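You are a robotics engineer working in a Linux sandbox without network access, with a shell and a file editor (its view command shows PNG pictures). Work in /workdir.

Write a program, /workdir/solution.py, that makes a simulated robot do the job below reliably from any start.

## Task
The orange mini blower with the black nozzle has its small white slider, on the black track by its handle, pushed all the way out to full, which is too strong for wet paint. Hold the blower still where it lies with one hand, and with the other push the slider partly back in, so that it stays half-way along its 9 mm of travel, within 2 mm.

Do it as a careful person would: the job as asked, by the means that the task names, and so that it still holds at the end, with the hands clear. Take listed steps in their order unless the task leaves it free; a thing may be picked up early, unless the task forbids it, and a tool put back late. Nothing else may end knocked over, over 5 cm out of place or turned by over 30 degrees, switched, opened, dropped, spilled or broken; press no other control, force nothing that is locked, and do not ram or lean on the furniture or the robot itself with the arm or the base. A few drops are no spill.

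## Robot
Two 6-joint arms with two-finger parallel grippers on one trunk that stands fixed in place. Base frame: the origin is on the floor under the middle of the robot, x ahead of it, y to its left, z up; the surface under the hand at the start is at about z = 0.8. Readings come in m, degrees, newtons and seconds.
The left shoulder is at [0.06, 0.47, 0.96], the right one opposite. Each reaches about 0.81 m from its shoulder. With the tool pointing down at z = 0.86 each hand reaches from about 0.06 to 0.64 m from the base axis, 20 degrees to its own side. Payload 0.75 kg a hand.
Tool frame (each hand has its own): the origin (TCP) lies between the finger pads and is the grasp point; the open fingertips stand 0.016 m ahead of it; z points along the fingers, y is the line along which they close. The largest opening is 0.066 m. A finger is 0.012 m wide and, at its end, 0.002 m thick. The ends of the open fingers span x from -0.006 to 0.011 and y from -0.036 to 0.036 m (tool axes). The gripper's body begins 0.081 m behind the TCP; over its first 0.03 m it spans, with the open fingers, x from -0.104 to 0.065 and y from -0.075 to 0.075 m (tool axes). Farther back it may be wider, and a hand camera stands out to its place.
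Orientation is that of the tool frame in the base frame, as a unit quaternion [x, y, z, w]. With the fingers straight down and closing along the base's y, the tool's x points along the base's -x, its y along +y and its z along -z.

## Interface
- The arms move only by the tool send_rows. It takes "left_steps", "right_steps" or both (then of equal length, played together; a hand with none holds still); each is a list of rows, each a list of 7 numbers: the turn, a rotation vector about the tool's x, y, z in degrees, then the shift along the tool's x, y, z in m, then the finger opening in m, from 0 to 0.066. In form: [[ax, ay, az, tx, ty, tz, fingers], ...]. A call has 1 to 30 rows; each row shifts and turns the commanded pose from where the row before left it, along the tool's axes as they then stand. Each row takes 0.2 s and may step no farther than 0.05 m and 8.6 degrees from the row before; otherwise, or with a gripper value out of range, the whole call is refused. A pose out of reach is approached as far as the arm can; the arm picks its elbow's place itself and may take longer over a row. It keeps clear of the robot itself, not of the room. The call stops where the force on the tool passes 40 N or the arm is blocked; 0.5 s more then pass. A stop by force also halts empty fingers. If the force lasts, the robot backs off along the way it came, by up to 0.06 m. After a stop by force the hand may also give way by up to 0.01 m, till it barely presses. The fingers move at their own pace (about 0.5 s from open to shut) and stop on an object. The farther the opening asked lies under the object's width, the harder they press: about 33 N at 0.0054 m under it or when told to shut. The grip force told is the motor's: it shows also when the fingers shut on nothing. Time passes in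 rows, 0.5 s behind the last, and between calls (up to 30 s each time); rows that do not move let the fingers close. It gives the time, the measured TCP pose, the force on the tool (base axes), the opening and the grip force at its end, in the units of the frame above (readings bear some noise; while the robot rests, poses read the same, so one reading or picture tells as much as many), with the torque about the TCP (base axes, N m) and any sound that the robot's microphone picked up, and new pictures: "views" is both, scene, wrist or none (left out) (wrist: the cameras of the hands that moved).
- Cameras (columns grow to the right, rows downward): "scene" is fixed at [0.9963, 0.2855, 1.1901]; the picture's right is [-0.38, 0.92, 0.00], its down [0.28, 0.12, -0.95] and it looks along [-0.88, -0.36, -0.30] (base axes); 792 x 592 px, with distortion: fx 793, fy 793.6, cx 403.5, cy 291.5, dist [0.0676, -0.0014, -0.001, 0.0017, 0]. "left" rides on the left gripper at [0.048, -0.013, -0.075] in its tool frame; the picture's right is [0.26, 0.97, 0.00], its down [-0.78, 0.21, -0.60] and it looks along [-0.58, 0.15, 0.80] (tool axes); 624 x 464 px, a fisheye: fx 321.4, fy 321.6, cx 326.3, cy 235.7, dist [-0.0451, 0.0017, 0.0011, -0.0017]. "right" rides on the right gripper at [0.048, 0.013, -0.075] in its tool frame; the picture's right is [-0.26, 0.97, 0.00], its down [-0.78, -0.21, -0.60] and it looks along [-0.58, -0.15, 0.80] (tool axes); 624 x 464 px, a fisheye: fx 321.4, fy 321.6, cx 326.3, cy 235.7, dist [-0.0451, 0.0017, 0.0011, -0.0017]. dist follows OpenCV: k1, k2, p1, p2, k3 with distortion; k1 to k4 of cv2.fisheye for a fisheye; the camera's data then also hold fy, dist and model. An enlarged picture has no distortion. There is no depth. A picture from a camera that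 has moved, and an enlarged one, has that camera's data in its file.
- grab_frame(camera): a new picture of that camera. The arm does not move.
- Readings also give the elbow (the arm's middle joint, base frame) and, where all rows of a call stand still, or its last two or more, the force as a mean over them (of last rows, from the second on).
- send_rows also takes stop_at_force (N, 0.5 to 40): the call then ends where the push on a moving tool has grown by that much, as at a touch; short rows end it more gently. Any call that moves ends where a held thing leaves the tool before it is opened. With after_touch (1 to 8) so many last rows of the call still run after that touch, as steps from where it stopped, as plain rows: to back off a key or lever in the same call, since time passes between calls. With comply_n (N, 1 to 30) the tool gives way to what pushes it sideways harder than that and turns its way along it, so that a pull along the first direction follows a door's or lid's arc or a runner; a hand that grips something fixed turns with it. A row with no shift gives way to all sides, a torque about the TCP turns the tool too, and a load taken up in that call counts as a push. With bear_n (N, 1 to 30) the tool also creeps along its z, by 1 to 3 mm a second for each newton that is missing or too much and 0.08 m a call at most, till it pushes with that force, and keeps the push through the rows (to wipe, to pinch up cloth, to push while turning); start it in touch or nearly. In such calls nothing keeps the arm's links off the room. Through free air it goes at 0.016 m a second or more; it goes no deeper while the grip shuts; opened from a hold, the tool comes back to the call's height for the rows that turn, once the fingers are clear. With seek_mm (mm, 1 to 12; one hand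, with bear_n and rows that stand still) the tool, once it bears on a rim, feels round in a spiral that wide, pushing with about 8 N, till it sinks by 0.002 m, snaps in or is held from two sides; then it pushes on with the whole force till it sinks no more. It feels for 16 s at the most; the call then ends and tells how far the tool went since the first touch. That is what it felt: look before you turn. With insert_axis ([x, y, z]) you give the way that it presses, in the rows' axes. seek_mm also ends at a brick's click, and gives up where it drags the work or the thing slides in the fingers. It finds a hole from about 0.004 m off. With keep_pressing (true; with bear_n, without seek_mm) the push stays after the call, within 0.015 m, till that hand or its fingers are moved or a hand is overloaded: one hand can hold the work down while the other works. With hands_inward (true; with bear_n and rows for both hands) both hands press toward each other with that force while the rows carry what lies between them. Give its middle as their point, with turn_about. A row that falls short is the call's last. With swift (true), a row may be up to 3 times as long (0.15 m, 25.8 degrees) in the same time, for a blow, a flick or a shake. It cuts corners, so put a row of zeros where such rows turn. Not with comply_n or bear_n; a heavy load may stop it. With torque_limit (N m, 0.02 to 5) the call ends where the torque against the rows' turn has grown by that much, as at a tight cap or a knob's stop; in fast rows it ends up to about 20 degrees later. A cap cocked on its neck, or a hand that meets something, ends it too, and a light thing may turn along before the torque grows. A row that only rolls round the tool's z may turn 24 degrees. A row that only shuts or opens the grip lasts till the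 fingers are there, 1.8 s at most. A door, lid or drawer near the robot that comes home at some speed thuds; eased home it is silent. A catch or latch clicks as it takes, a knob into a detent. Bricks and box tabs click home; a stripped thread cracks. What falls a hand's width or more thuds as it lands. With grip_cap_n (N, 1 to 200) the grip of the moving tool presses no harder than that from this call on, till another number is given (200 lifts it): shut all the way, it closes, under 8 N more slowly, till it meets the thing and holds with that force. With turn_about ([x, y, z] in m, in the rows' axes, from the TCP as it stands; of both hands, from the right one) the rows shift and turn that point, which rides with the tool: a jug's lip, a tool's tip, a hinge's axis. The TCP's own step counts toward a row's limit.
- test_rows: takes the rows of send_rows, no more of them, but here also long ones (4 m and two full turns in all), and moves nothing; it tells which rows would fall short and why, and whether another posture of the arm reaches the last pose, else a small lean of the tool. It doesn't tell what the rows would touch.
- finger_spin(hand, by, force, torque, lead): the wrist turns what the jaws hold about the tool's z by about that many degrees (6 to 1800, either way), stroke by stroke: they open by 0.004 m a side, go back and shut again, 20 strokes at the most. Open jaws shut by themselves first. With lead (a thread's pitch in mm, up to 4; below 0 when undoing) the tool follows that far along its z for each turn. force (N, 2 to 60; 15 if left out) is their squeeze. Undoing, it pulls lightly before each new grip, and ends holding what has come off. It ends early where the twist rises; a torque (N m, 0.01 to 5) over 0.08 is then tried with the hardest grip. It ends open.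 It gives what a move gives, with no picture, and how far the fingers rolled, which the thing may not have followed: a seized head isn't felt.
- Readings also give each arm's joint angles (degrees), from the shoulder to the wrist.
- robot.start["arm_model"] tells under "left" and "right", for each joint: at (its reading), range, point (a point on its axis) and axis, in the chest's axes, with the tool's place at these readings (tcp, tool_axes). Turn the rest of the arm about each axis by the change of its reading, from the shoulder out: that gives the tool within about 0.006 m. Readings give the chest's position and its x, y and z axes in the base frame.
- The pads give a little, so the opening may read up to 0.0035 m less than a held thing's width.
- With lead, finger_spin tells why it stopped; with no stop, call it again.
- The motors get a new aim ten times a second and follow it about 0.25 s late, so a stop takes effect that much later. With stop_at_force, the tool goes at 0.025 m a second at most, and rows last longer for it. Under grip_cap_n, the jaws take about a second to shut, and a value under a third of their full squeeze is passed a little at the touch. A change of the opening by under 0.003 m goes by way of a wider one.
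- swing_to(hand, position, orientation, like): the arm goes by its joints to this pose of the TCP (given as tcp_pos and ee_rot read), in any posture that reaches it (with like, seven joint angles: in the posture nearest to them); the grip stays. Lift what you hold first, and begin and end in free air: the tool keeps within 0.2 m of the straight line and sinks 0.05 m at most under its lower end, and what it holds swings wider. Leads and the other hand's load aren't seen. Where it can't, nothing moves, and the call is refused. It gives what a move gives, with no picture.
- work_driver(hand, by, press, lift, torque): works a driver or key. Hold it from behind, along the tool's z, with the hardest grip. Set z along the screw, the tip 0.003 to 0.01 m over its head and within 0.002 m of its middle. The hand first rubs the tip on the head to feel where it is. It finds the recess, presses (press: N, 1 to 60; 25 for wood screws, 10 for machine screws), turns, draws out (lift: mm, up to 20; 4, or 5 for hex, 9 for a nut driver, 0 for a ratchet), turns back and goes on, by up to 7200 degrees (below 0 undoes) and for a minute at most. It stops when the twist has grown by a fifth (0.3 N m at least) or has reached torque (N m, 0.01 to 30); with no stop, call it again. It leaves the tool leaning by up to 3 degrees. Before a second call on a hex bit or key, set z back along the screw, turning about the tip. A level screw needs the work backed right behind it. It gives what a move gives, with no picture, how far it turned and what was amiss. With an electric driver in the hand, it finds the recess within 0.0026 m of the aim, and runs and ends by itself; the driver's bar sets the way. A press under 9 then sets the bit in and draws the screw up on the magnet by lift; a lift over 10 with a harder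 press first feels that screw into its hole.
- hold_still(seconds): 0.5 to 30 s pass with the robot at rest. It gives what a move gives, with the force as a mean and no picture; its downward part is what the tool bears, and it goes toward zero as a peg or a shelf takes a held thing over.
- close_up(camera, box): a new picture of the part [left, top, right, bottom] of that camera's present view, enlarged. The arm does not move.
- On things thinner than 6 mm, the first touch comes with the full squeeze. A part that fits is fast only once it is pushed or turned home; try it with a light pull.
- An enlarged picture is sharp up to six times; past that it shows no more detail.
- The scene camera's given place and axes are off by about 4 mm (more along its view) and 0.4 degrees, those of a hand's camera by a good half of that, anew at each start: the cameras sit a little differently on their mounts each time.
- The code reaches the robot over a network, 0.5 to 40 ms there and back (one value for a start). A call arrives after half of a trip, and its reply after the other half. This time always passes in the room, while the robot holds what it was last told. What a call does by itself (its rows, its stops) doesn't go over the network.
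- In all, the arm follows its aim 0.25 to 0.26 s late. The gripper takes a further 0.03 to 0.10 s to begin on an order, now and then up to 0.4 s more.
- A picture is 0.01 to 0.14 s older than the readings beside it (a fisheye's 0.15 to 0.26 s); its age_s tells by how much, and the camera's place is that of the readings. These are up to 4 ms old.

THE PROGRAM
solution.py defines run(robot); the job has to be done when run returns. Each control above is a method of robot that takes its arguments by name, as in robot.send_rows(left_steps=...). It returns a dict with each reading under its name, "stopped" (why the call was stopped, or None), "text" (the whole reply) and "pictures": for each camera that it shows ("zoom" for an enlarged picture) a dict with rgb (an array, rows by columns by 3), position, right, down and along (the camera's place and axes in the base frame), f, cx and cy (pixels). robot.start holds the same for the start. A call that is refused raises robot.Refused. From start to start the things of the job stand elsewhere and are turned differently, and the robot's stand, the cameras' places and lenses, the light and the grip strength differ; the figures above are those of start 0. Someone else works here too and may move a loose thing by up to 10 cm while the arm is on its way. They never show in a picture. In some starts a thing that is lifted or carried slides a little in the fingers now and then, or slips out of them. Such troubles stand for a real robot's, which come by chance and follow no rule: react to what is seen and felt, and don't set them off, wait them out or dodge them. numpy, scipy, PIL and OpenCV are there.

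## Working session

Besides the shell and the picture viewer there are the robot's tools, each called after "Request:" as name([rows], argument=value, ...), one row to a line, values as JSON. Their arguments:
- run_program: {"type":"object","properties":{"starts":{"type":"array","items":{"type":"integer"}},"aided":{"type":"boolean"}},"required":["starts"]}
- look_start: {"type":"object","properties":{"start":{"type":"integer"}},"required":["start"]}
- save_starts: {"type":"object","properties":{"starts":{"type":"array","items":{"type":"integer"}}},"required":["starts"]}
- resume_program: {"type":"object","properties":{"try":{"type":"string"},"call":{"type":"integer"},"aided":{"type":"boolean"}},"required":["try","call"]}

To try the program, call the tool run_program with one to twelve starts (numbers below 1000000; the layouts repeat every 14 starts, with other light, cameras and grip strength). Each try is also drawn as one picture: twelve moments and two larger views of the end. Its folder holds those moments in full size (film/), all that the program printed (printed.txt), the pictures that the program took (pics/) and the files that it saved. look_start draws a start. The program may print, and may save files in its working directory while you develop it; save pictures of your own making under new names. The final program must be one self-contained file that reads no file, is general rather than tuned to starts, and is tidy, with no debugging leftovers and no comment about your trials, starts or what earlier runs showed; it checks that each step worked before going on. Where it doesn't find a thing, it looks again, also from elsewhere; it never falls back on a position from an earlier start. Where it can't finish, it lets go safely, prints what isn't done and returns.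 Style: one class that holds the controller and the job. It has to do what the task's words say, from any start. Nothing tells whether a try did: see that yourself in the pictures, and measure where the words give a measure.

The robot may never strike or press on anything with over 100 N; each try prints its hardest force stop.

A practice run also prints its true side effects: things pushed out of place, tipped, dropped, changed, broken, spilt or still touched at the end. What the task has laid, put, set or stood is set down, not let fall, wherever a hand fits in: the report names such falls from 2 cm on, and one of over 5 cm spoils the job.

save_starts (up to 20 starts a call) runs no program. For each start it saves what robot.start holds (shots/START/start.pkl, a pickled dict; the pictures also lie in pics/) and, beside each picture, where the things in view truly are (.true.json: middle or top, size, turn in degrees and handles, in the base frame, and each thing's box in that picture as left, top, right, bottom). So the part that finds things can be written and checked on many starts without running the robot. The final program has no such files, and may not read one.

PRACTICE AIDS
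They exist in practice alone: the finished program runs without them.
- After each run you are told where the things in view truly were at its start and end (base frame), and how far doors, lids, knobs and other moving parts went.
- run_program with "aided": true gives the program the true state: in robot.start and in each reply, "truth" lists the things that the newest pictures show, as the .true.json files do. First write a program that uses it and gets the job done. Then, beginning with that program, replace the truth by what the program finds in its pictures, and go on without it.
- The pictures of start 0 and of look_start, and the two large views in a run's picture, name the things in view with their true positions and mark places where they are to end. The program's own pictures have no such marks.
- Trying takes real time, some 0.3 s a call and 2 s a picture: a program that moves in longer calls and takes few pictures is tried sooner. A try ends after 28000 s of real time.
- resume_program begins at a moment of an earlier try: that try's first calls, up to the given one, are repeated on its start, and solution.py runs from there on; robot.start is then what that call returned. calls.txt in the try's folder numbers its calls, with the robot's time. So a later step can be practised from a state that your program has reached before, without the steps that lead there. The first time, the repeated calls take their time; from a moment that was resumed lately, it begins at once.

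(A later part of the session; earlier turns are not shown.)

```bash
cd /workdir && sed -n 322,680p core.py
```

```text
def fit_blower(picture, view):
    """Improves `view`, the blower's pose in the camera's frame, seeking its edges ever more narrowly."""
    guess, spacing = view, 1.5 * MM
    prior = np.diag(np.array([0.06, 0.06, 0.15, 0.02, 0.02, 0.01]) ** -2.0)
    for reach_mm in (9, 8, 6, 5, 4, 3, 3, 2, 1.5):
        points, normals, colours = outline(picture, view, BODY, [SLIDER_SWEEP], spacing)
        if len(points) < 40:
            return Fit(guess, 0.0, 0.0)
        reach = max(3, int(reach_mm * MM * pixels_per_metre(picture, view)))
        miss, clarity = find_edges(picture, project(picture, place(view, points)), normals, colours, reach)
        rates = edge_rates(picture, view, points, normals)
        rates = np.c_[np.cross(points, rates), rates]
        so_far = inv(guess) @ view
        pull, step = prior @ np.r_[turn_of(so_far), so_far[:3, 3]], np.zeros(6)
        for slack in reach / np.array([2, 3, 5, 5]):
            weighted = rates.T * clarity / (1 + ((miss - rates @ step) / slack) ** 2) / (3 * slack) ** 2
            step = np.linalg.solve(weighted @ rates + prior, weighted @ miss - pull)
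        view = view @ pose(turn(step[:3]), step[3:])
    confirmed = (clarity > 0.1) & (np.abs(miss - rates @ step) < np.maximum(1.2, 0.7 * MM * norm(rates[:, 3:], axis=1)))
    return Fit(view, confirmed.mean(), confirmed.sum() * spacing)


def track_blower(picture, view):
    """The best of the fits that begin at and round the expected view."""
    fits = []
    for shift in [np.zeros(3), *ring(7 * MM, 0, 6)]:
        fits.append(fit_blower(picture, view @ pose(shift=shift)))
        if fits[-1].share > 0.85:
            break
    return max(fits, key=lambda fit: fit.share)


def convincing(fit):
    return fit.share > 0.62 and fit.length > 0.17


def read_slider(picture, view, guess):
    """How far out the slider stands, or None if the picture doesn't show it."""
    along = np.eye(3)[:1]
    for _ in range(2):
        edge = outline(picture, view, [slider_at(guess)], BODY, 0.5 * MM)
        if len(edge[0]) < 25:
            return None
        shift = best_shift(picture, view, edge, (np.arange(-MM, TRAVEL + MM, 0.2 * MM) - guess)[:, None] * along)
        shift, confirmed = refine_shift(picture, view, edge, shift, along)
        guess += shift[0]
    telling = np.abs(edge_rates(picture, view, *edge[:2])[:, 0])
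    return guess if np.average(confirmed, weights=telling) > 0.4 else None


def search_blower(picture):
    """Seeks the blower anywhere on the table and turned any way."""
    camera = camera_pose(picture)
    cell, half, slack, level = 2.5 * MM, 72, 22, TABLE_Z + 0.025
    ground = np.stack(np.meshgrid(np.arange(-0.1, 1.0, cell), np.arange(-0.9, 0.9, cell), [level]), -1)[:, :, 0]
    pixels = project(picture, place(inv(camera), ground.reshape(-1, 3))).reshape(*ground.shape[:2], 2)
    r, g, b = sample(cv2.blur(np.asarray(picture["rgb"], np.float32), (3, 3)), pixels).transpose(2, 0, 1)
    seen = in_picture(picture, pixels)
    orange = seen & (r - g > 0.3 * (r + g + 30)) & (g - b > 0.04 * r)
    _, _, stats, middles = cv2.connectedComponentsWithStats(cv2.dilate(orange.astype(np.uint8), np.ones((3, 3))))
    best = Fit(None, 0.0, 0.0)
    for blob in 1 + np.argsort(-stats[1:, cv2.CC_STAT_AREA])[:4]:
        column, row = middles[blob].astype(int)
        area = np.s_[row - half - slack:row + half + slack + 1, column - half - slack:column + half + slack + 1]
        if stats[blob, cv2.CC_STAT_AREA] < 150 or orange[area].shape != (2 * (half + slack) + 1,) * 2:
            continue
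        light = np.percentile(r[area][orange[area]], 70)
        kinds = np.select([~seen[area], orange[area], r[area] < 0.4 * light, b[area] > 0.8 * r[area]], [4, 0, 1, 2], 3)
        votes = np.float32([[1, -1, -1], [-0.3, 0.5, 0], [-0.5, -0.3, 3], [-0.7, -0.5, -1], [0, 0, 0]])[kinds]
        guesses = []
        for yaw in np.radians(range(0, 360, 10)):
            blower = pose(turn(yaw * UP), [*ground[row, column, :2], TABLE_Z])
            match = cv2.matchTemplate(votes, shadow(blower, camera[:3, 3], level, cell, half), cv2.TM_CCORR)
            _, score, _, spot = cv2.minMaxLoc(match)
            blower[:2, 3] += (np.array(spot) - slack) * cell
            guesses.append((score, inv(camera) @ blower))
        for _, view in sorted(guesses, key=lambda guess: -guess[0])[:4]:
            best = max(best, fit_blower(picture, view), key=lambda fit: (convincing(fit), fit.share))
            if convincing(best) and best.share > 0.8:
                return best
    return best


def shadow(blower, eye, level, cell, half):
    """The blower's colours as cast from the eye on a level plane, in a square of cells round its origin."""
    image = np.zeros((2 * half + 1, 2 * half + 1, 3), np.float32)
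    drum, grille, *rest = (moved(part, blower) for part in [*BODY, slider_at(TRAVEL)])
    for part in [*sorted([drum, *rest], key=lambda one: -norm(one.points.mean(0) - eye)), grille]:
        cast = eye + (part.points - eye) * (level - eye[2]) / np.minimum(part.points[:, 2:] - eye[2], -MM)
        cells = np.round((cast[:, :2] - blower[:2, 3]) / cell + half).astype(np.int32)
        cv2.fillConvexPoly(image, cv2.convexHull(cells), np.eye(3)[part.colour].tolist())
    return image


def lying_pose(sighting):
    """The blower's pose in the base frame, flat on the table."""
    seen = camera_pose(sighting.picture) @ sighting.view
    return pose(turn(np.arctan2(seen[1, 0], seen[0, 0]) * UP), [*seen[:2, 3], TABLE_Z])


def bare_table(picture, view):
    """The pixels that show the blower, the table's colour as it is round the blower, or only specks and leads."""
    light = np.log(cv2.medianBlur(np.asarray(picture["rgb"], np.uint8), 5) + np.float32(6))
    tint = light @ np.float32([[1, 0, 0], [-1, -1, 0.17], [0, 1, 0]])
    around = project(picture, place(view, np.vstack([ring(radius, 0) for radius in (0.09, 0.11, 0.13)])))
    bare = np.uint8(norm(tint - np.median(sample(tint, around[None])[0], axis=0), axis=2) < 0.19)
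    for part in [*BODY, SLIDER_SWEEP]:
        cv2.fillConvexPoly(bare, cv2.convexHull(np.int32(project(picture, place(view, part.points)))), 1)
    speck = 2 * int(7 * MM * pixels_per_metre(picture, view)) + 1
    bare = cv2.morphologyEx(bare, cv2.MORPH_OPEN, np.ones((5, 5)))
    return cv2.morphologyEx(bare, cv2.MORPH_CLOSE, cv2.getStructuringElement(cv2.MORPH_ELLIPSE, (speck, speck)))


def find_clutter(sightings):
    """The low places round the blower (in its frame) where things may stand: no camera sees the table through them."""
    places = np.moveaxis(np.mgrid[-0.27:0.25:0.007, -0.25:0.27:0.007, 0.008:0.09:0.007], 0, -1)
    hidden = np.ones(places.shape[:3], bool)
    for picture, view, _ in sightings:
        pixels = project(picture, place(view, places[hidden]))
        free = in_picture(picture, pixels)
        columns, rows = pixels[free].round().astype(int).T
        free[free] = bare_table(picture, view)[rows, columns]
        hidden[hidden] = ~free
    lumps, _ = ndimage.label(hidden)
    return KDTree(places[hidden & np.isin(lumps, lumps[places[..., 2] < 0.045])])


# ---------------------------------------------------------------- arms

def wrist_of(arm, tool):
    return tool[..., :3, 3] - arm.hand * tool[..., :3, 2]


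def arm_angles(arm, wrist):
    """The heading, the upper arm's slope and the elbow's bend that bring the wrist there."""
    x, y, z = np.moveaxis(wrist - arm.shoulder, -1, 0)
    span = np.sqrt(x * x + y * y + z * z)
    upper, fore = (np.arccos(np.clip((a * a + span * span - b * b) / (2 * a * span), -1, 1))
                   for a, b in ((arm.upper, arm.fore), (arm.fore, arm.upper)))
    return np.stack([np.arctan2(y, x), np.arcsin(z / span) + upper, upper + fore], axis=-1)


def link_frame(heading, slope):
    return Rotation.from_euler("ZY", np.stack([heading, np.pi / 2 - slope], axis=-1))


def joints_of(arm, tool):
    """Heading, shoulder, elbow, forearm roll, wrist bend and wrist roll for one or many tool poses."""
    angles = arm_angles(arm, wrist_of(arm, tool))
    fore = link_frame(angles[..., 0], angles[..., 1] - angles[..., 2])
    return np.concatenate([angles, (fore.inv() * Rotation.from_matrix(tool[..., :3, :3])).as_euler("ZYZ")], axis=-1)


def tool_of(arm, joints):
    upper, fore = link_frame(joints[0], joints[1]), link_frame(joints[0], joints[1] - joints[2])
    tool = fore * Rotation.from_euler("ZYZ", joints[3:])
    return pose(tool.as_matrix(),
                arm.shoulder + upper.apply(arm.upper * UP) + fore.apply(arm.fore * UP) + tool.apply(arm.hand * UP))


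def arm_balls(arm, tool, opening):
    """Balls round fingers, hand and forearm, in the base frame."""
    wrist = wrist_of(arm, tool)
    heading, upper, elbow = arm_angles(arm, wrist)
    along = np.r_[np.cos(upper - elbow) * np.array([np.cos(heading), np.sin(heading)]), np.sin(upper - elbow)]
    forearm = [[*(wrist - back * along), 0.036] for back in (0.045, 0.09, 0.135, 0.18)]
    return np.vstack([hand_balls(tool, opening), forearm])


def parked(arm, roll):
    """The tool pointing down, high above the table and near its own shoulder."""
    heading, upper, elbow = arm_angles(arm, arm.shoulder + [0.25, -0.22 * np.sign(arm.shoulder[1]), 0.25])
    return tool_of(arm, [heading, upper, elbow, 0, np.pi / 2 + upper - elbow, roll])


def facing(arm, spot):
    """The parked hand turned so that its camera sees a spot of the table between the fingertips."""
    wrist = wrist_of(arm, parked(arm, 0))
    x, y, z = unit([*spot, TABLE_Z] - wrist)
    frame = link_frame(np.arctan2(y, x), np.arcsin(z) - np.radians(10))
    return pose(frame.as_matrix(), wrist + frame.apply(arm.hand * UP))


def swing_path(arm, start, end, count):
    """Tool poses with the wrist on a straight line and its joints turning evenly."""
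    wrists = np.linspace(wrist_of(arm, start), wrist_of(arm, end), count + 1)[1:]
    turns = np.linspace(joints_of(arm, start)[3:], joints_of(arm, end)[3:], count + 1)[1:]
    return [tool_of(arm, joints) for joints in np.c_[arm_angles(arm, wrists), turns]]


# ---------------------------------------------------------------- stances

def backed_off(tool, distance):
    """The pose on the way to or from a stance: back along the fingers and somewhat upward."""
    return pose(tool[:3, :3], tool[:3, 3] + distance * unit(0.3 * UP - tool[:3, 2]))


def first_look(tool):
    """The pose from which a hand bound for this stance has the whole drum in its picture."""
    above = backed_off(tool, LOOK_FROM)
    return above @ pose(shift=[max(0, inv(above)[0, 3] - 0.02), 0, 0])


def fingertip(tool, opening):
    """The pushing fingertip (its foremost x, middle y and lowest z in the blower's frame) and the way it closes."""
    side = np.sign(tool[0, 1])
    edges = [np.linspace(*finger_section(z, side, opening)[:2], 21) for z in (TIP_Z, TIP_Z - 6 * MM)]
    face = place(tool, np.linspace(*edges, 13).reshape(-1, 3))
    low = face[face[:, 2] < face[:, 2].min() + 3 * MM]
    return np.array([low[:, 0].min(), low[:, 1].mean(), low[:, 2].min()]), -side * tool[:3, 1]


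def push_start(way):
    """Where the open fingertip has to be to meet the middle of the slider's back."""
    contact = SLIDER_SHUT + [SLIDER_HALF[0] + TRAVEL - MM, 0, -0.5 * MM]
    return contact + way * (STANDOFF + MM) / way[0]


def push_stances():
    """Ways to stand behind the slider, the cheaper the straighter they push and the better they show it."""
    stances = []
    for skew, rise, lean, side in product(range(-20, 51, 10), range(0, 41, 8), range(-56, 57, 8), (1, -1)):
        way, down = Rotation.from_euler("ZYX", [-skew, rise, lean], degrees=True).apply([[-1, 0, 0], [0, 0, -1]])
        tool = pose(np.column_stack([np.cross(-side * way, down), -side * way, down]))
        tool[:3, 3] = push_start(way) - fingertip(tool, FULLY_OPEN)[0]
        stroke = 2 * (STANDOFF + GOAL) / -way[0]
        swept = np.vstack([finger_balls(FULLY_OPEN), finger_balls(FULLY_OPEN - stroke)])
        room = clearance_from(BODY[0], placed_balls(tool, swept))
        sight = np.degrees(np.arcsin(unit(place(tool, CAMERA_BALL[:3]) - SLIDER_SHUT)[2]))
        if room > 4 * MM and clearance_from(HULL, placed_balls(tool, HAND_BALLS)) > 0.015:
            cost = (skew / 30) ** 2 + excess(rise, 10, 12) + (lean / 45) ** 2
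            stances.append(Stance(tool, FULLY_OPEN, cost + lack(room, 9 * MM, 4 * MM) + lack(sight, 35, 7)))
    return stances


def hold_stances():
    """Ways to stand astride the nozzle, the cheaper the more upright and the nearer to the drum."""
    stances = []
    for x, roll, lean, side in product((-0.055, -0.068, -0.081), range(-56, 57, 8), range(-40, 57, 8), (1, -1)):
        across, down = Rotation.from_euler("XY", [roll, -lean], degrees=True).apply([[0, side, 0], [0, 0, -1]])
        tool = pose(np.column_stack([np.cross(across, down), across, down]))
        depth = np.interp(abs(roll), [0, 56], [9 * MM, 5 * MM])
        tool[:3, 3] = [x, NOZZLE_Y, NOZZLE_Z] - place(tool, [3 * MM, 0, TIP_Z - depth])
        for play in np.arange(13, 4, -1) * MM:
            opening = 2 * (nozzle_radius(x + 8 * MM) + play)
            if min(place(tool, finger_section(TIP_Z, s, opening))[:, 2].min() for s in (1, -1)) > 4.5 * MM:
                break
        room = clearance_from(BODY[0], placed_balls(tool, finger_balls(opening)))
        if room > 6 * MM and clearance_from(HULL, placed_balls(tool, HAND_BALLS)) > 0.015:
            cost = (roll / 35) ** 2 + (lean / 45) ** 2 + lack(play, 9 * MM, 4 * MM) + excess(-x, 0.055, 0.03)
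            stances.append(Stance(tool, opening, cost + lack(room, 12 * MM, 6 * MM)))
    return stances


def crowding(stance, clutter):
    """What it costs that the hand comes near other things or the table, in its stance or on the way down."""
    balls = np.vstack([hand_balls(backed_off(stance.pose, way), stance.opening) for way in (0, 0.025, 0.05)])
    room = (clutter.query(balls[:, :3], distance_upper_bound=0.07)[0] - balls[:, 3]).min()
    body = placed_balls(stance.pose, HAND_BALLS)
    return lack(max(room, -5 * MM), 0.025, 0.009) + lack((body[:, 2] - body[:, 3]).min(), 0.05, 0.008)


def alike(one, other):
    step = inv(one) @ other
    return np.trace(step[:3, :3]) > 1 + 2 * np.cos(np.radians(22)) and norm(step[:3, 3]) < 0.03


def rank_stances(arm, blower, stances):
    """The stances that the arm reaches, the easiest first, and the balls round the arm in each (blower's frame)."""
    tools = blower @ np.array([stance.pose for stance in stances])
    spare = arm.upper + arm.fore - norm(wrist_of(arm, tools) - arm.shoulder, axis=1)
    twist, bend, roll = np.abs(np.degrees(joints_of(arm, tools)[:, 3:])).T
    costs = ([stance.cost for stance in stances] + lack(spare, 0.05, 0.018) + excess(twist, 60, 30)
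             + lack(bend, 35, 12) + excess(bend, 105, 8) + excess(roll, 145, 12))
    reached = (spare > 0.008) & (twist < 120) & (bend > 14) & (bend < 120) & (roll < 165) & (costs < 30)
    ranked = [i for i in np.argsort(costs) if reached[i]][:400]
    balls = [placed_balls(inv(blower), arm_balls(arm, tools[i], stances[i].opening)) for i in ranked]
    return costs[ranked], [stances[i] for i in ranked], np.float32(balls)


def way_in(arm, blower, stance):
    """Balls round the arm (blower's frame) on its way from the parking place to its first look."""
    look = blower @ first_look(stance.pose)
    path = swing_path(arm, parked(arm, joints_of(arm, look)[5]), look, 8)
    return placed_balls(inv(blower), np.vstack([arm_balls(arm, tool, stance.opening) for tool in path[2:]]))


def best_pair(holder, pusher):
    """The cheapest stances that leave room between the arms, as (cost, hold, push).

    `holder` and `pusher` each give an arm, the blower's pose as that arm has it, and the stances to choose from.
    """
    push_costs, pushes, push_balls = rank_stances(*pusher)
    best, ways = (np.inf, None, None), {}
    for hold_cost, hold, balls in zip(*rank_stances(*holder)):
        count = np.searchsorted(push_costs, best[0] - hold_cost)
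        if count == 0:
            break
        room = clearance(push_balls[:count], balls)
        costs = np.where(room > 0.012, hold_cost + push_costs[:count] + lack(room, 0.04, 0.011), np.inf)
        for i in np.argsort(costs):
            if costs[i] >= best[0]:
                break
            if i not in ways:
                ways[i] = way_in(*pusher[:2], pushes[i])
            passing = clearance(ways[i], balls)
            cost = costs[i] + lack(passing, 0.06, 0.015)
            if passing > 0.03 and cost < best[0]:
                best = (cost, hold, pushes[i])
    return best


# ---------------------------------------------------------------- the job

class SliderJob:
    """Moves the arms, watches the blower and does the job. A step that goes wrong raises RuntimeError."""

    def __init__(self, robot):
        self.robot = robot
        self.readings = robot.start
        self.arms = {hand: self.measure_arm(hand) for hand in HANDS}
        self.aim = {hand: self.tool(hand) for hand in HANDS}  # where each hand is meant to be
        self.command = dict(self.aim)  # the aim with the allowance for friction
        self.allowance = dict.fromkeys(HANDS, np.zeros(6))
        self.opening = dict.fromkeys(HANDS, FULLY_OPEN)
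        self.lenses = robot.start["pictures"]
        self.mount = {hand: inv(camera_pose(self.lenses[hand])) @ self.tool(hand) for hand in HANDS}
        self.calibrated = set()
        self.blower = None  # its pose in the base frame
        self.blower_for = {}  # the same as each arm's readings have it
        self.setting = TRAVEL
        self.holds, self.pushes = [], []
        self.holder, self.pusher = HANDS
        self.stance = {}
        self.at_blower = {}  # for each hand that is near the blower, its last known pose in the blower's frame
        self.failures = []  # the stances (base frame) in which something went wrong

    # ------------------------------------------------------------ moving

    def measure_arm(self, hand):
        model = self.robot.start["arm_model"][hand]
        chest = pose(np.transpose(self.readings["chest axes"]), self.readings["chest position"])
        points = place(chest, [*(model["point"][joint] for joint in (1, 3, 5)), model["tcp"]])
        return Arm(points[0], *norm(np.diff(points, axis=0), axis=1))

    def tool(self, hand):
        return pose(Rotation.from_quat(self.readings[f"{hand}_ee_rot"]).as_matrix(), self.readings[f"{hand}_tcp_pos"])

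    def width(self, hand):
        return self.readings[f"{hand}_opening"]

    def rows_to(self, hand, aim):
        """Rows to the next aim. A joint that turns back is hurried through its slack."""
        arm = self.arms[hand]
        joints = joints_of(arm, aim)
        self.allowance[hand] = np.clip(self.allowance[hand] + 3 * (joints - joints_of(arm, self.aim[hand])), *SLACK)
        step = inv(self.command[hand]) @ tool_of(arm, joints + self.allowance[hand])
```

```bash
cd /workdir && for s in 7 12 3 13; do echo == $s; cat runs/010_start$s/log.txt; done
```

```text
== 7
   slider 9.16
search scene True #0 q 0.91 0.54 [438.2 -94.5] 154.7
cal left [-0.3  0.3 -2.1]
   slider 9.0
search left True #1 q 0.94 0.68 [433.8 -90.9] 152.2
cal right [-3.7 -0.5  3.2]
   slider 8.94
search right True #2 q 0.94 0.79 [435.3 -95.6] 154.3
plan hold right x-84 roll16 g50 skew-20 rise16 tilts [16, 43]
   slider 8.8
search right True #3 q 0.93 0.92 [433.3 -96.5] 154.6
plan hold right x-84 roll16 g50 skew-20 rise16 tilts [16, 43]
 31.0 #4 r miss [ 0.5 -4.8 50.5] jump 1.0 q 0.93 0.45 g [49.6 49.9] 0.0 B [154.8  -0.6   1.2] H [ 494.  -157.1  882.3]
 32.8 #5 r miss [ 0.6  1.1 21.3] jump 0.5 q 0.91 0.42 g [49.6 49.9] 0.1 B [154.9  -0.5   1.1] H [ 495.6 -155.   852.7]
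 34.2 #6 r miss [0.4 0.4 7.9] jump 0.2 q 0.91 0.40 g [49.6 49.9] 0.0 B [154.9  -0.7   1.3] H [ 497.1 -151.1  839.9]
 35.7 #7 r miss [ 0.2 -0.4  2.1] jump 0.4 q 0.93 0.40 g [49.6 49.9] 0.0 B [155.   -0.8   1.3] H [ 497.9 -148.6  834.6]
 36.9 #8 r miss [ 0.6 -0.9  1.3] jump 0.1 q 0.95 0.41 g [49.6 49.9] 0.1 B [154.9  -0.7   1.2] H [ 498.5 -148.   834. ]
 42.0 #9 r miss [ 0.8 -0.3 -0.2] jump 1.3 q 0.91 0.34 g [ 0.  21.3] 11.1 B [154.3  -0.7   1. ] H [ 497.9 -149.4  832.1]
   slider 8.94
search left True #10 q 0.91 0.80 [432.2 -95.7] 151.5
plan hold right x-85 roll16 g50 skew-20 rise16 tilts [16, 43]
 49.4 #11 l miss [-17.9  30.4 -46.8] jump 3.4 q 0.89 0.68 g [66. 66.] 0.1 B [151.4   2.2  -2.9] H [ 497.8 -149.6  832.1] tip 30.9
 51.2 #12 l miss [ -6.6  12.5 -20.3] jump 0.5 q 0.93 0.68 g [66. 66.] 0.0 B [151.2   2.1  -2.8] H [ 497.8 -149.6  832.1] tip 19.6
 52.6 #13 l miss [-2.7  3.6 -7.1] jump 0.6 q 0.94 0.67 g [66. 66.] 0.1 B [151.2   2.1  -2.6] H [ 497.7 -149.7  832.1] tip 15.7
 54.0 #14 l miss [-1.1  1.9 -2.1] jump 0.4 q 0.94 0.66 g [66. 66.] 0.1 B [151.3   2.1  -2.7] H [ 497.7 -149.7  832.1] tip 14.1
 55.1 #15 l miss [-0.9  1.6 -0.7] jump 0.3 q 0.93 0.66 g [66. 66.] 0.0 B [151.2   2.1  -2.6] H [ 497.7 -149.7  832.1] tip 13.9
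 56.3 #16 l miss [-1.1  1.7 -0.4] jump 0.1 q 0.94 0.66 g [66. 66.] 0.0 B [151.2   2.2  -2.6] H [ 497.7 -149.7  832.2] tip 14.1
   slider 8.92
 57.7 #17 l miss [-2.4  2.6  0.8] jump 0.1 q 0.93 0.62 g [51.2 51. ] 0.2 B [151.1   2.2  -2.7] H [ 497.7 -149.8  832.2] tip 8.6
   slider 8.6
 58.7 #18 l miss [-2.5  2.6  0.7] jump 0.1 q 0.93 0.60 g [47.8 48.2] 0.1 B [151.1   2.2  -2.8] H [ 497.7 -149.8  832.2] tip 7.4
   slider 7.2
 60.1 #19 l miss [-2.5  2.7  0.4] jump 0.1 q 0.93 0.58 g [44.1 44. ] 0.0 B [151.    2.4  -2.9] H [ 497.9 -149.8  832.3] tip 5.6
   slider 5.56
 61.6 #20 l miss [-2.6  2.8  0.2] jump 0.0 q 0.93 0.57 g [41.7 42. ] 0.1 B [151.    2.4  -2.9] H [ 497.9 -149.8  832.3] tip 4.7
   slider 4.83
   slider 5.05
search scene True #21 q 0.92 0.55 [437.9 -95.2] 154.0
   slider 4.89
search left True #22 q 0.94 0.69 [433.6 -91.1] 151.5
   slider 4.81
search right True #23 q 0.94 0.78 [435.  -96.4] 153.6
== 12
   slider 8.48
search scene True #0 q 0.90 0.45 [ 395.4 -120.2] 8.8
cal left [0.2 1.2 2.7]
   slider 9.01
search left True #1 q 0.95 0.72 [ 397.7 -123.7] 10.0
cal right [ 1.8 -0.8 -1.4]
   slider 8.86
search right True #2 q 0.94 0.77 [ 402.2 -131.2] 11.2
plan hold left x-84 roll24 g50 skew-20 rise16 tilts [24, 35]
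   slider 8.82
search left True #3 q 0.97 0.88 [ 396.2 -123.5] 10.4
plan hold left x-84 roll24 g50 skew-20 rise16 tilts [24, 35]
 30.9 #4 l miss [-0.4 -2.6 50. ] jump 1.3 q 0.89 0.59 g [49.6 49.9] 0.0 B [10.3  1.   0.6] H [310.1 -97.1 881.6]
 32.8 #5 l miss [-0.3 -5.6 22.8] jump 0.4 q 0.92 0.63 g [49.6 49.9] 0.0 B [10.5  1.   0.6] H [ 311.8 -110.5  858.1]
 34.3 #6 l miss [-0.2 -2.2  9.3] jump 0.4 q 0.92 0.65 g [49.6 49.9] 0.1 B [10.6  1.   0.5] H [ 312.  -112.8  844. ]
 35.9 #7 l miss [0.6 0.1 1.9] jump 0.2 q 0.92 0.90 g [49.6 49.9] 0.1 B [10.5  1.   0.4] H [ 311.5 -113.9  836.4]
 40.9 #8 l miss [-0.2 -0.2 -0.9] jump 3.0 q 0.93 0.92 g [ 0. 22.] 11.7 B [7.9 1.2 0.3] H [ 312.6 -112.2  834.5]
   slider 9.04
search right True #9 q 0.88 0.82 [ 399.1 -133.1] 8.0
plan hold left x-84 roll24 g50 skew-20 rise16 tilts [24, 35]
 48.2 #10 r miss [-15.7  22.3 -42.9] jump 2.6 q 0.91 0.94 g [66.  66.1] 0.0 B [ 8.5 -1.5 -2.1] H [ 312.6 -112.1  834.4] tip 28.8
 49.9 #11 r miss [ -6.5  10.1 -21.2] jump 1.0 q 0.92 0.97 g [66.  66.1] 0.1 B [ 8.5 -1.7 -2. ] H [ 312.6 -112.1  834.4] tip 19.5
 51.3 #12 r miss [-3.3  4.5 -9.3] jump 0.3 q 0.95 0.99 g [66.  66.1] 0.0 B [ 8.7 -1.6 -2.1] H [ 312.6 -112.1  834.4] tip 16.4
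 52.9 #13 r miss [-0.1  3.1 -1.2] jump 0.6 q 0.96 0.95 g [66.  66.1] 0.0 B [ 8.8 -1.7 -2.1] H [ 312.6 -112.1  834.4] tip 13.1
 54.1 #14 r miss [-0.9  0.2 -1.5] jump 1.3 q 0.96 1.00 g [66.  66.1] 0.0 B [ 8.9 -1.7 -2.1] H [ 312.6 -112.1  834.4] tip 14.0
 55.4 #15 r miss [ 1.2 -0.2  1.9] jump 1.0 q 0.96 0.97 g [66.  65.8] 0.0 B [ 8.7 -1.7 -2.2] H [ 312.6 -112.1  834.4] tip 11.7
 56.6 #16 r miss [-0.8 -1.1 -5.1] jump 0.3 q 0.97 1.04 g [66.  66.1] 0.0 B [ 8.8 -1.7 -2.2] H [ 312.6 -112.1  834.5] tip 13.8
 58.0 #17 r miss [ 0.1 -0.3  1.8] jump 0.3 q 0.97 0.97 g [66.  66.1] 0.0 B [ 8.8 -1.7 -2.1] H [ 312.6 -112.1  834.5] tip 12.9
 59.2 #18 r miss [ 0.2 -0.3  1.8] jump 0.6 q 0.96 0.96 g [66.  66.1] 0.0 B [ 8.7 -1.7 -2.1] H [ 312.2 -112.3  834.5] tip 12.9
 60.5 #19 r miss [1.3 0.4 1.7] jump 0.9 q 0.97 0.96 g [66.  66.1] 0.1 B [ 8.5 -1.7 -2.1] H [ 311.9 -112.8  834.4] tip 11.7
 61.7 #20 r miss [-3.3 -0.3 -4.1] jump 0.5 q 0.95 1.02 g [66.  66.1] 0.1 B [ 8.6 -1.6 -2.2] H [ 312.  -112.9  834.5] tip 16.3
 63.1 #21 r miss [-1.7  2.4  4.9] jump 1.1 q 0.97 0.91 g [66.  66.1] 0.0 B [ 8.7 -1.5 -2.2] H [ 311.5 -113.1  834.6] tip 14.7
 64.5 #22 r miss [ 1.5 -0.4  0.9] jump 0.4 q 0.96 0.99 g [66.  66.1] 0.0 B [ 8.6 -1.5 -2.2] H [ 311.6 -113.2  834.7] tip 11.6
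 65.7 #23 r miss [ 1.5 -0.5  0.8] jump 0.2 q 0.96 0.98 g [66.  66.1] 0.1 B [ 8.7 -1.5 -2.3] H [ 311.7 -113.2  834.7] tip 11.5
   slider 8.98
 67.2 #24 r miss [ 0.4 -0.5  0.6] jump 0.2 q 0.97 0.98 g [57.1 57.1] 0.1 B [ 8.6 -1.5 -2.1] H [ 311.7 -113.2  834.8] tip 8.6
   slider 8.5
 68.2 #25 r miss [ 0.4 -0.5  0.5] jump 0.1 q 0.97 0.98 g [53.6 53.9] 0.1 B [ 8.7 -1.5 -2.2] H [ 311.8 -113.2  834.8] tip 7.2
   slider 6.88
 69.4 #26 r miss [ 0.3 -0.7  0.4] jump 0.1 q 0.97 0.98 g [49.6 49.9] 0.0 B [ 8.6 -1.5 -2.2] H [ 311.9 -113.2  834.8] tip 5.4
   slider 5.21
 71.0 #27 r miss [ 0.2 -0.7  0.3] jump 0.2 q 0.97 0.98 g [47.7 47.6] 0.1 B [ 8.6 -1.5 -2.2] H [ 311.9 -113.2  834.8] tip 4.4
   slider 4.28
   slider 3.78
search scene True #28 q 0.92 0.45 [ 394.2 -122.1] 6.4
   slider 4.26
search left True #29 q 0.94 0.71 [ 397.  -125.8] 7.7
   slider 4.15
search right True #30 q 0.95 0.78 [ 401.4 -133.5] 8.8
== 3
   slider 8.83
search scene True #0 q 0.92 0.52 [ 462.  -169.1] 10.3
cal left [ 0.4 -1.8 -2.3]
   slider 9.17
search left True #1 q 0.97 0.70 [ 462.7 -170.5] 12.2
cal right [ 2.1 -0.9 -1. ]
   slider 8.96
search right True #2 q 0.95 0.77 [ 455.3 -175.2] 8.9
plan hold left x-79 roll40 g36 skew0 rise16 tilts [41, 35]
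   slider 9.16
search left True #3 q 0.88 0.63 [ 459.7 -164.5] 12.1
plan hold left x-79 roll40 g36 skew0 rise16 tilts [41, 35]
 32.7 #4 l miss [-1.5  8.7 50.9] jump 1.5 q 0.87 0.47 g [35.6 36. ] 0.1 B [12.1  3.4 -1. ] H [ 368.9 -130.3  880.1]
 34.5 #5 l miss [ 1.1  3.4 21.3] jump 0.5 q 0.85 0.45 g [35.6 36. ] 0.2 B [12.2  3.3 -1.1] H [ 378.  -143.7  854.5]
 35.9 #6 l miss [-0.5  0.3  7.3] jump 0.6 q 0.77 0.40 g [35.6 36. ] 0.2 B [12.2  3.4 -0.9] H [ 379.2 -150.2  842. ]
 37.6 #7 l miss [-1.1  2.   2.4] jump 0.1 q 0.72 0.39 g [35.6 36. ] 0.1 B [12.1  3.4 -0.7] H [ 380.1 -154.7  839.3]
 39.2 #8 l miss [-0.3  1.9  0.3] jump 0.1 q 0.71 0.38 g [35.6 36. ] 0.0 B [12.1  3.5 -0.7] H [ 381.3 -155.7  837.8]
 40.7 #9 l miss [-2.  -6.3 -3.4] jump 0.8 q 0.73 0.34 g [35.6 35.7] 0.0 B [12.1  3.5 -0.8] H [ 379.6 -152.2  829.6]
 42.4 #10 l miss [-1.9 -6.  -3.4] jump 0.1 q 0.74 0.36 g [35.6 36. ] 0.1 B [12.1  3.5 -0.9] H [ 379.7 -152.2  829.9]
 44.0 #11 l miss [0.5 3.5 2.7] jump 0.8 q 0.75 0.41 g [35.6 36. ] 0.1 B [12.2  3.5 -0.7] H [ 381.7 -155.1  840.6]
 45.7 #12 l miss [-0.1 -0.4  0.4] jump 0.2 q 0.72 0.37 g [35.6 36. ] 0.0 B [12.1  3.5 -0.8] H [ 381.1 -153.8  836.2]
 50.4 #13 l miss [ 0.1  0.  -0.9] jump 2.3 q 0.82 0.28 g [ 0. 22.] 10.3 B [10.6  3.6 -1.4] H [ 382.  -152.6  836. ]
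   slider 9.08
search right True #14 q 0.91 0.78 [ 461.  -170.8] 8.1
plan hold left x-79 roll39 g36 skew0 rise16 tilts [40, 35]
 57.7 #15 r miss [ -9.3  20.1 -48.3] jump 1.1 q 0.97 1.08 g [66. 66.] 0.0 B [8.1 1.3 0.7] H [ 382.1 -152.4  836.1] tip 22.3
 59.5 #16 r miss [ -2.2  10.1 -17.6] jump 1.0 q 0.97 1.08 g [66. 66.] 0.1 B [8.  1.3 0.6] H [ 382.1 -152.4  836.1] tip 15.2
 60.9 #17 r miss [-1.7  3.3 -9.2] jump 0.3 q 0.94 1.07 g [66. 66.] 0.0 B [7.9 1.2 0.6] H [ 382.1 -152.4  836.1] tip 14.7
 62.5 #18 r miss [ 0.2  0.3 -1.8] jump 0.1 q 0.94 1.07 g [66. 66.] 0.0 B [7.9 1.3 0.6] H [ 382.1 -152.4  836.1] tip 12.8
 63.8 #19 r miss [ 0.2  0.1 -1.3] jump 0.5 q 0.93 1.08 g [66. 66.] 0.0 B [7.8 1.1 0.6] H [ 382.1 -152.4  836.1] tip 12.8
 65.0 #20 r miss [ 0.2  0.6 -0.8] jump 0.1 q 0.93 1.05 g [66. 66.] 0.0 B [7.8 1.2 0.6] H [ 382.1 -152.4  836.2] tip 12.8
   slider 8.99
 66.5 #21 r miss [-0.1  0.7 -0.8] jump 0.1 q 0.94 1.05 g [54.9 54.9] 0.1 B [7.8 1.2 0.7] H [ 382.  -152.4  836.2] tip 7.7
   slider 7.71
 67.5 #22 r miss [-0.2  0.6 -1. ] jump 0.1 q 0.94 1.06 g [51.7 52.1] 0.0 B [7.9 1.2 0.7] H [ 382.  -152.4  836.2] tip 6.6
   slider 6.48
 68.5 #23 r miss [-0.4  0.9 -1. ] jump 0.5 q 0.94 1.05 g [48.4 48. ] 0.1 B [7.9 1.3 0.7] H [ 381.9 -152.5  836.2] tip 4.8
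   slider 4.48
   slider 4.14
search scene True #24 q 0.90 0.52 [ 462.5 -169.9] 8.6
   slider 4.34
search left True #25 q 0.97 0.69 [ 462.7 -171.6] 10.5
   slider 4.24
search right True #26 q 0.95 0.78 [ 455.3 -176.6] 7.2
== 13
   slider 8.93
search scene True #0 q 0.93 0.60 [ 364.6 -134.9] -155.9
cal left [ 1.5 -1.3  0. ]
   slider 9.1
search left True #1 q 0.89 0.69 [ 363.7 -144.8] -154.0
cal right [ 0.9  1.1 -0.5]
   slider 9.01
search right True #2 q 0.91 0.83 [ 366.3 -143.3] -153.6
plan hold left x-71 roll40 g38 skew20 rise8 tilts [40, 18]
   slider 8.96
search left True #3 q 0.92 0.96 [ 364.9 -139.6] -153.6
plan hold left x-71 roll40 g38 skew20 rise8 tilts [40, 18]
 35.4 #4 l miss [-2.6  3.  47.5] jump 5.5 q 0.93 0.70 g [38.4 38. ] 0.2 B [-153.9   -3.6   -0.1] H [426.4 -92.1 872.7]
 37.2 #5 l miss [ 0.2  3.6 22. ] jump 0.5 q 0.94 1.09 g [38.4 38. ] 0.0 B [-153.8   -3.3   -0. ] H [ 435.3 -106.1  853.7]
 38.8 #6 l miss [-0.5  0.8  7.8] jump 0.8 q 0.95 0.81 g [38.4 38. ] 0.0 B [-154.1   -3.7   -0.1] H [ 437.5 -113.   840.4]
 40.3 #7 l miss [-0.  -0.1  1.9] jump 0.3 q 0.98 0.64 g [38.4 38. ] 0.1 B [-154.    -3.7   -0.1] H [ 439.3 -115.7  835.3]
 45.5 #8 l miss [-1.4 -0.2  1.8] jump 1.6 q 0.99 0.60 g [ 0.  24.4] 10.4 B [-154.5   -5.3   -0.7] H [ 438.5 -115.2  834.1]
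   slider 9.05
search right True #9 q 0.95 1.05 [ 368.  -138.5] -153.8
plan hold left x-70 roll40 g38 skew20 rise8 tilts [40, 18]
 51.1 #10 r miss [ -6.9 -10.6 -50.3] jump 1.7 q 0.97 1.03 g [66. 66.] 0.0 B [-153.7   -0.5    1.4] H [ 438.4 -115.3  834.4] tip 19.9
 53.0 #11 r miss [ -3.9  -6.7 -22.4] jump 1.0 q 0.96 1.07 g [66. 66.] 0.2 B [-153.5   -0.3    1.2] H [ 438.4 -115.3  834.5] tip 16.9
 54.5 #12 r miss [-2.  -2.8 -7.2] jump 0.6 q 0.97 1.08 g [66. 66.] 0.0 B [-153.4   -0.3    1.2] H [ 438.4 -115.4  834.6] tip 15.0
 55.9 #13 r miss [ 0.1 -1.  -2.5] jump 0.6 q 0.97 1.05 g [66. 66.] 0.0 B [-153.2    0.1    1.1] H [ 438.4 -115.4  834.6] tip 12.9
 57.2 #14 r miss [ 0.7  0.4 -1.7] jump 0.3 q 0.97 1.05 g [66. 66.] 0.1 B [-153.3    0.     1.1] H [ 438.3 -115.5  834.6] tip 12.3
 58.5 #15 r miss [0.8 0.6 0. ] jump 0.1 q 0.97 1.06 g [66. 66.] 0.0 B [-153.2    0.     1.1] H [ 438.3 -115.5  834.6] tip 12.2
 59.7 #16 r miss [ 0.6 -0.   0.3] jump 0.1 q 0.97 1.04 g [66. 66.] 0.0 B [-153.2    0.2    1.1] H [ 438.3 -115.5  834.6] tip 12.4
   slider 8.74
 61.0 #17 r miss [ 0.5 -0.2  0.5] jump 0.2 q 0.97 1.01 g [55.  54.8] 0.3 B [-153.1    0.1    1.1] H [ 438.3 -115.5  834.6] tip 7.3
   slider 7.31
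 62.0 #18 r miss [ 0.3 -0.7  0.6] jump 0.4 q 0.96 1.05 g [51.7 52. ] 0.0 B [-153.1    0.2    1.1] H [ 438.4 -115.5  834.7] tip 6.2
   slider 5.69
 63.1 #19 r miss [ 0.2 -0.9  0.7] jump 0.3 q 0.96 1.03 g [48.2 48. ] 0.3 B [-152.9    0.3    1. ] H [ 438.4 -115.5  834.7] tip 4.4
   slider 3.98
   slider 4.22
search scene True #20 q 0.94 0.61 [ 364.  -134.2] -155.0
   slider 4.46
search left True #21 q 0.89 0.69 [ 363.  -144.7] -153.0
   slider 4.31
search right True #22 q 0.91 0.86 [ 366.3 -143.2] -152.8
```

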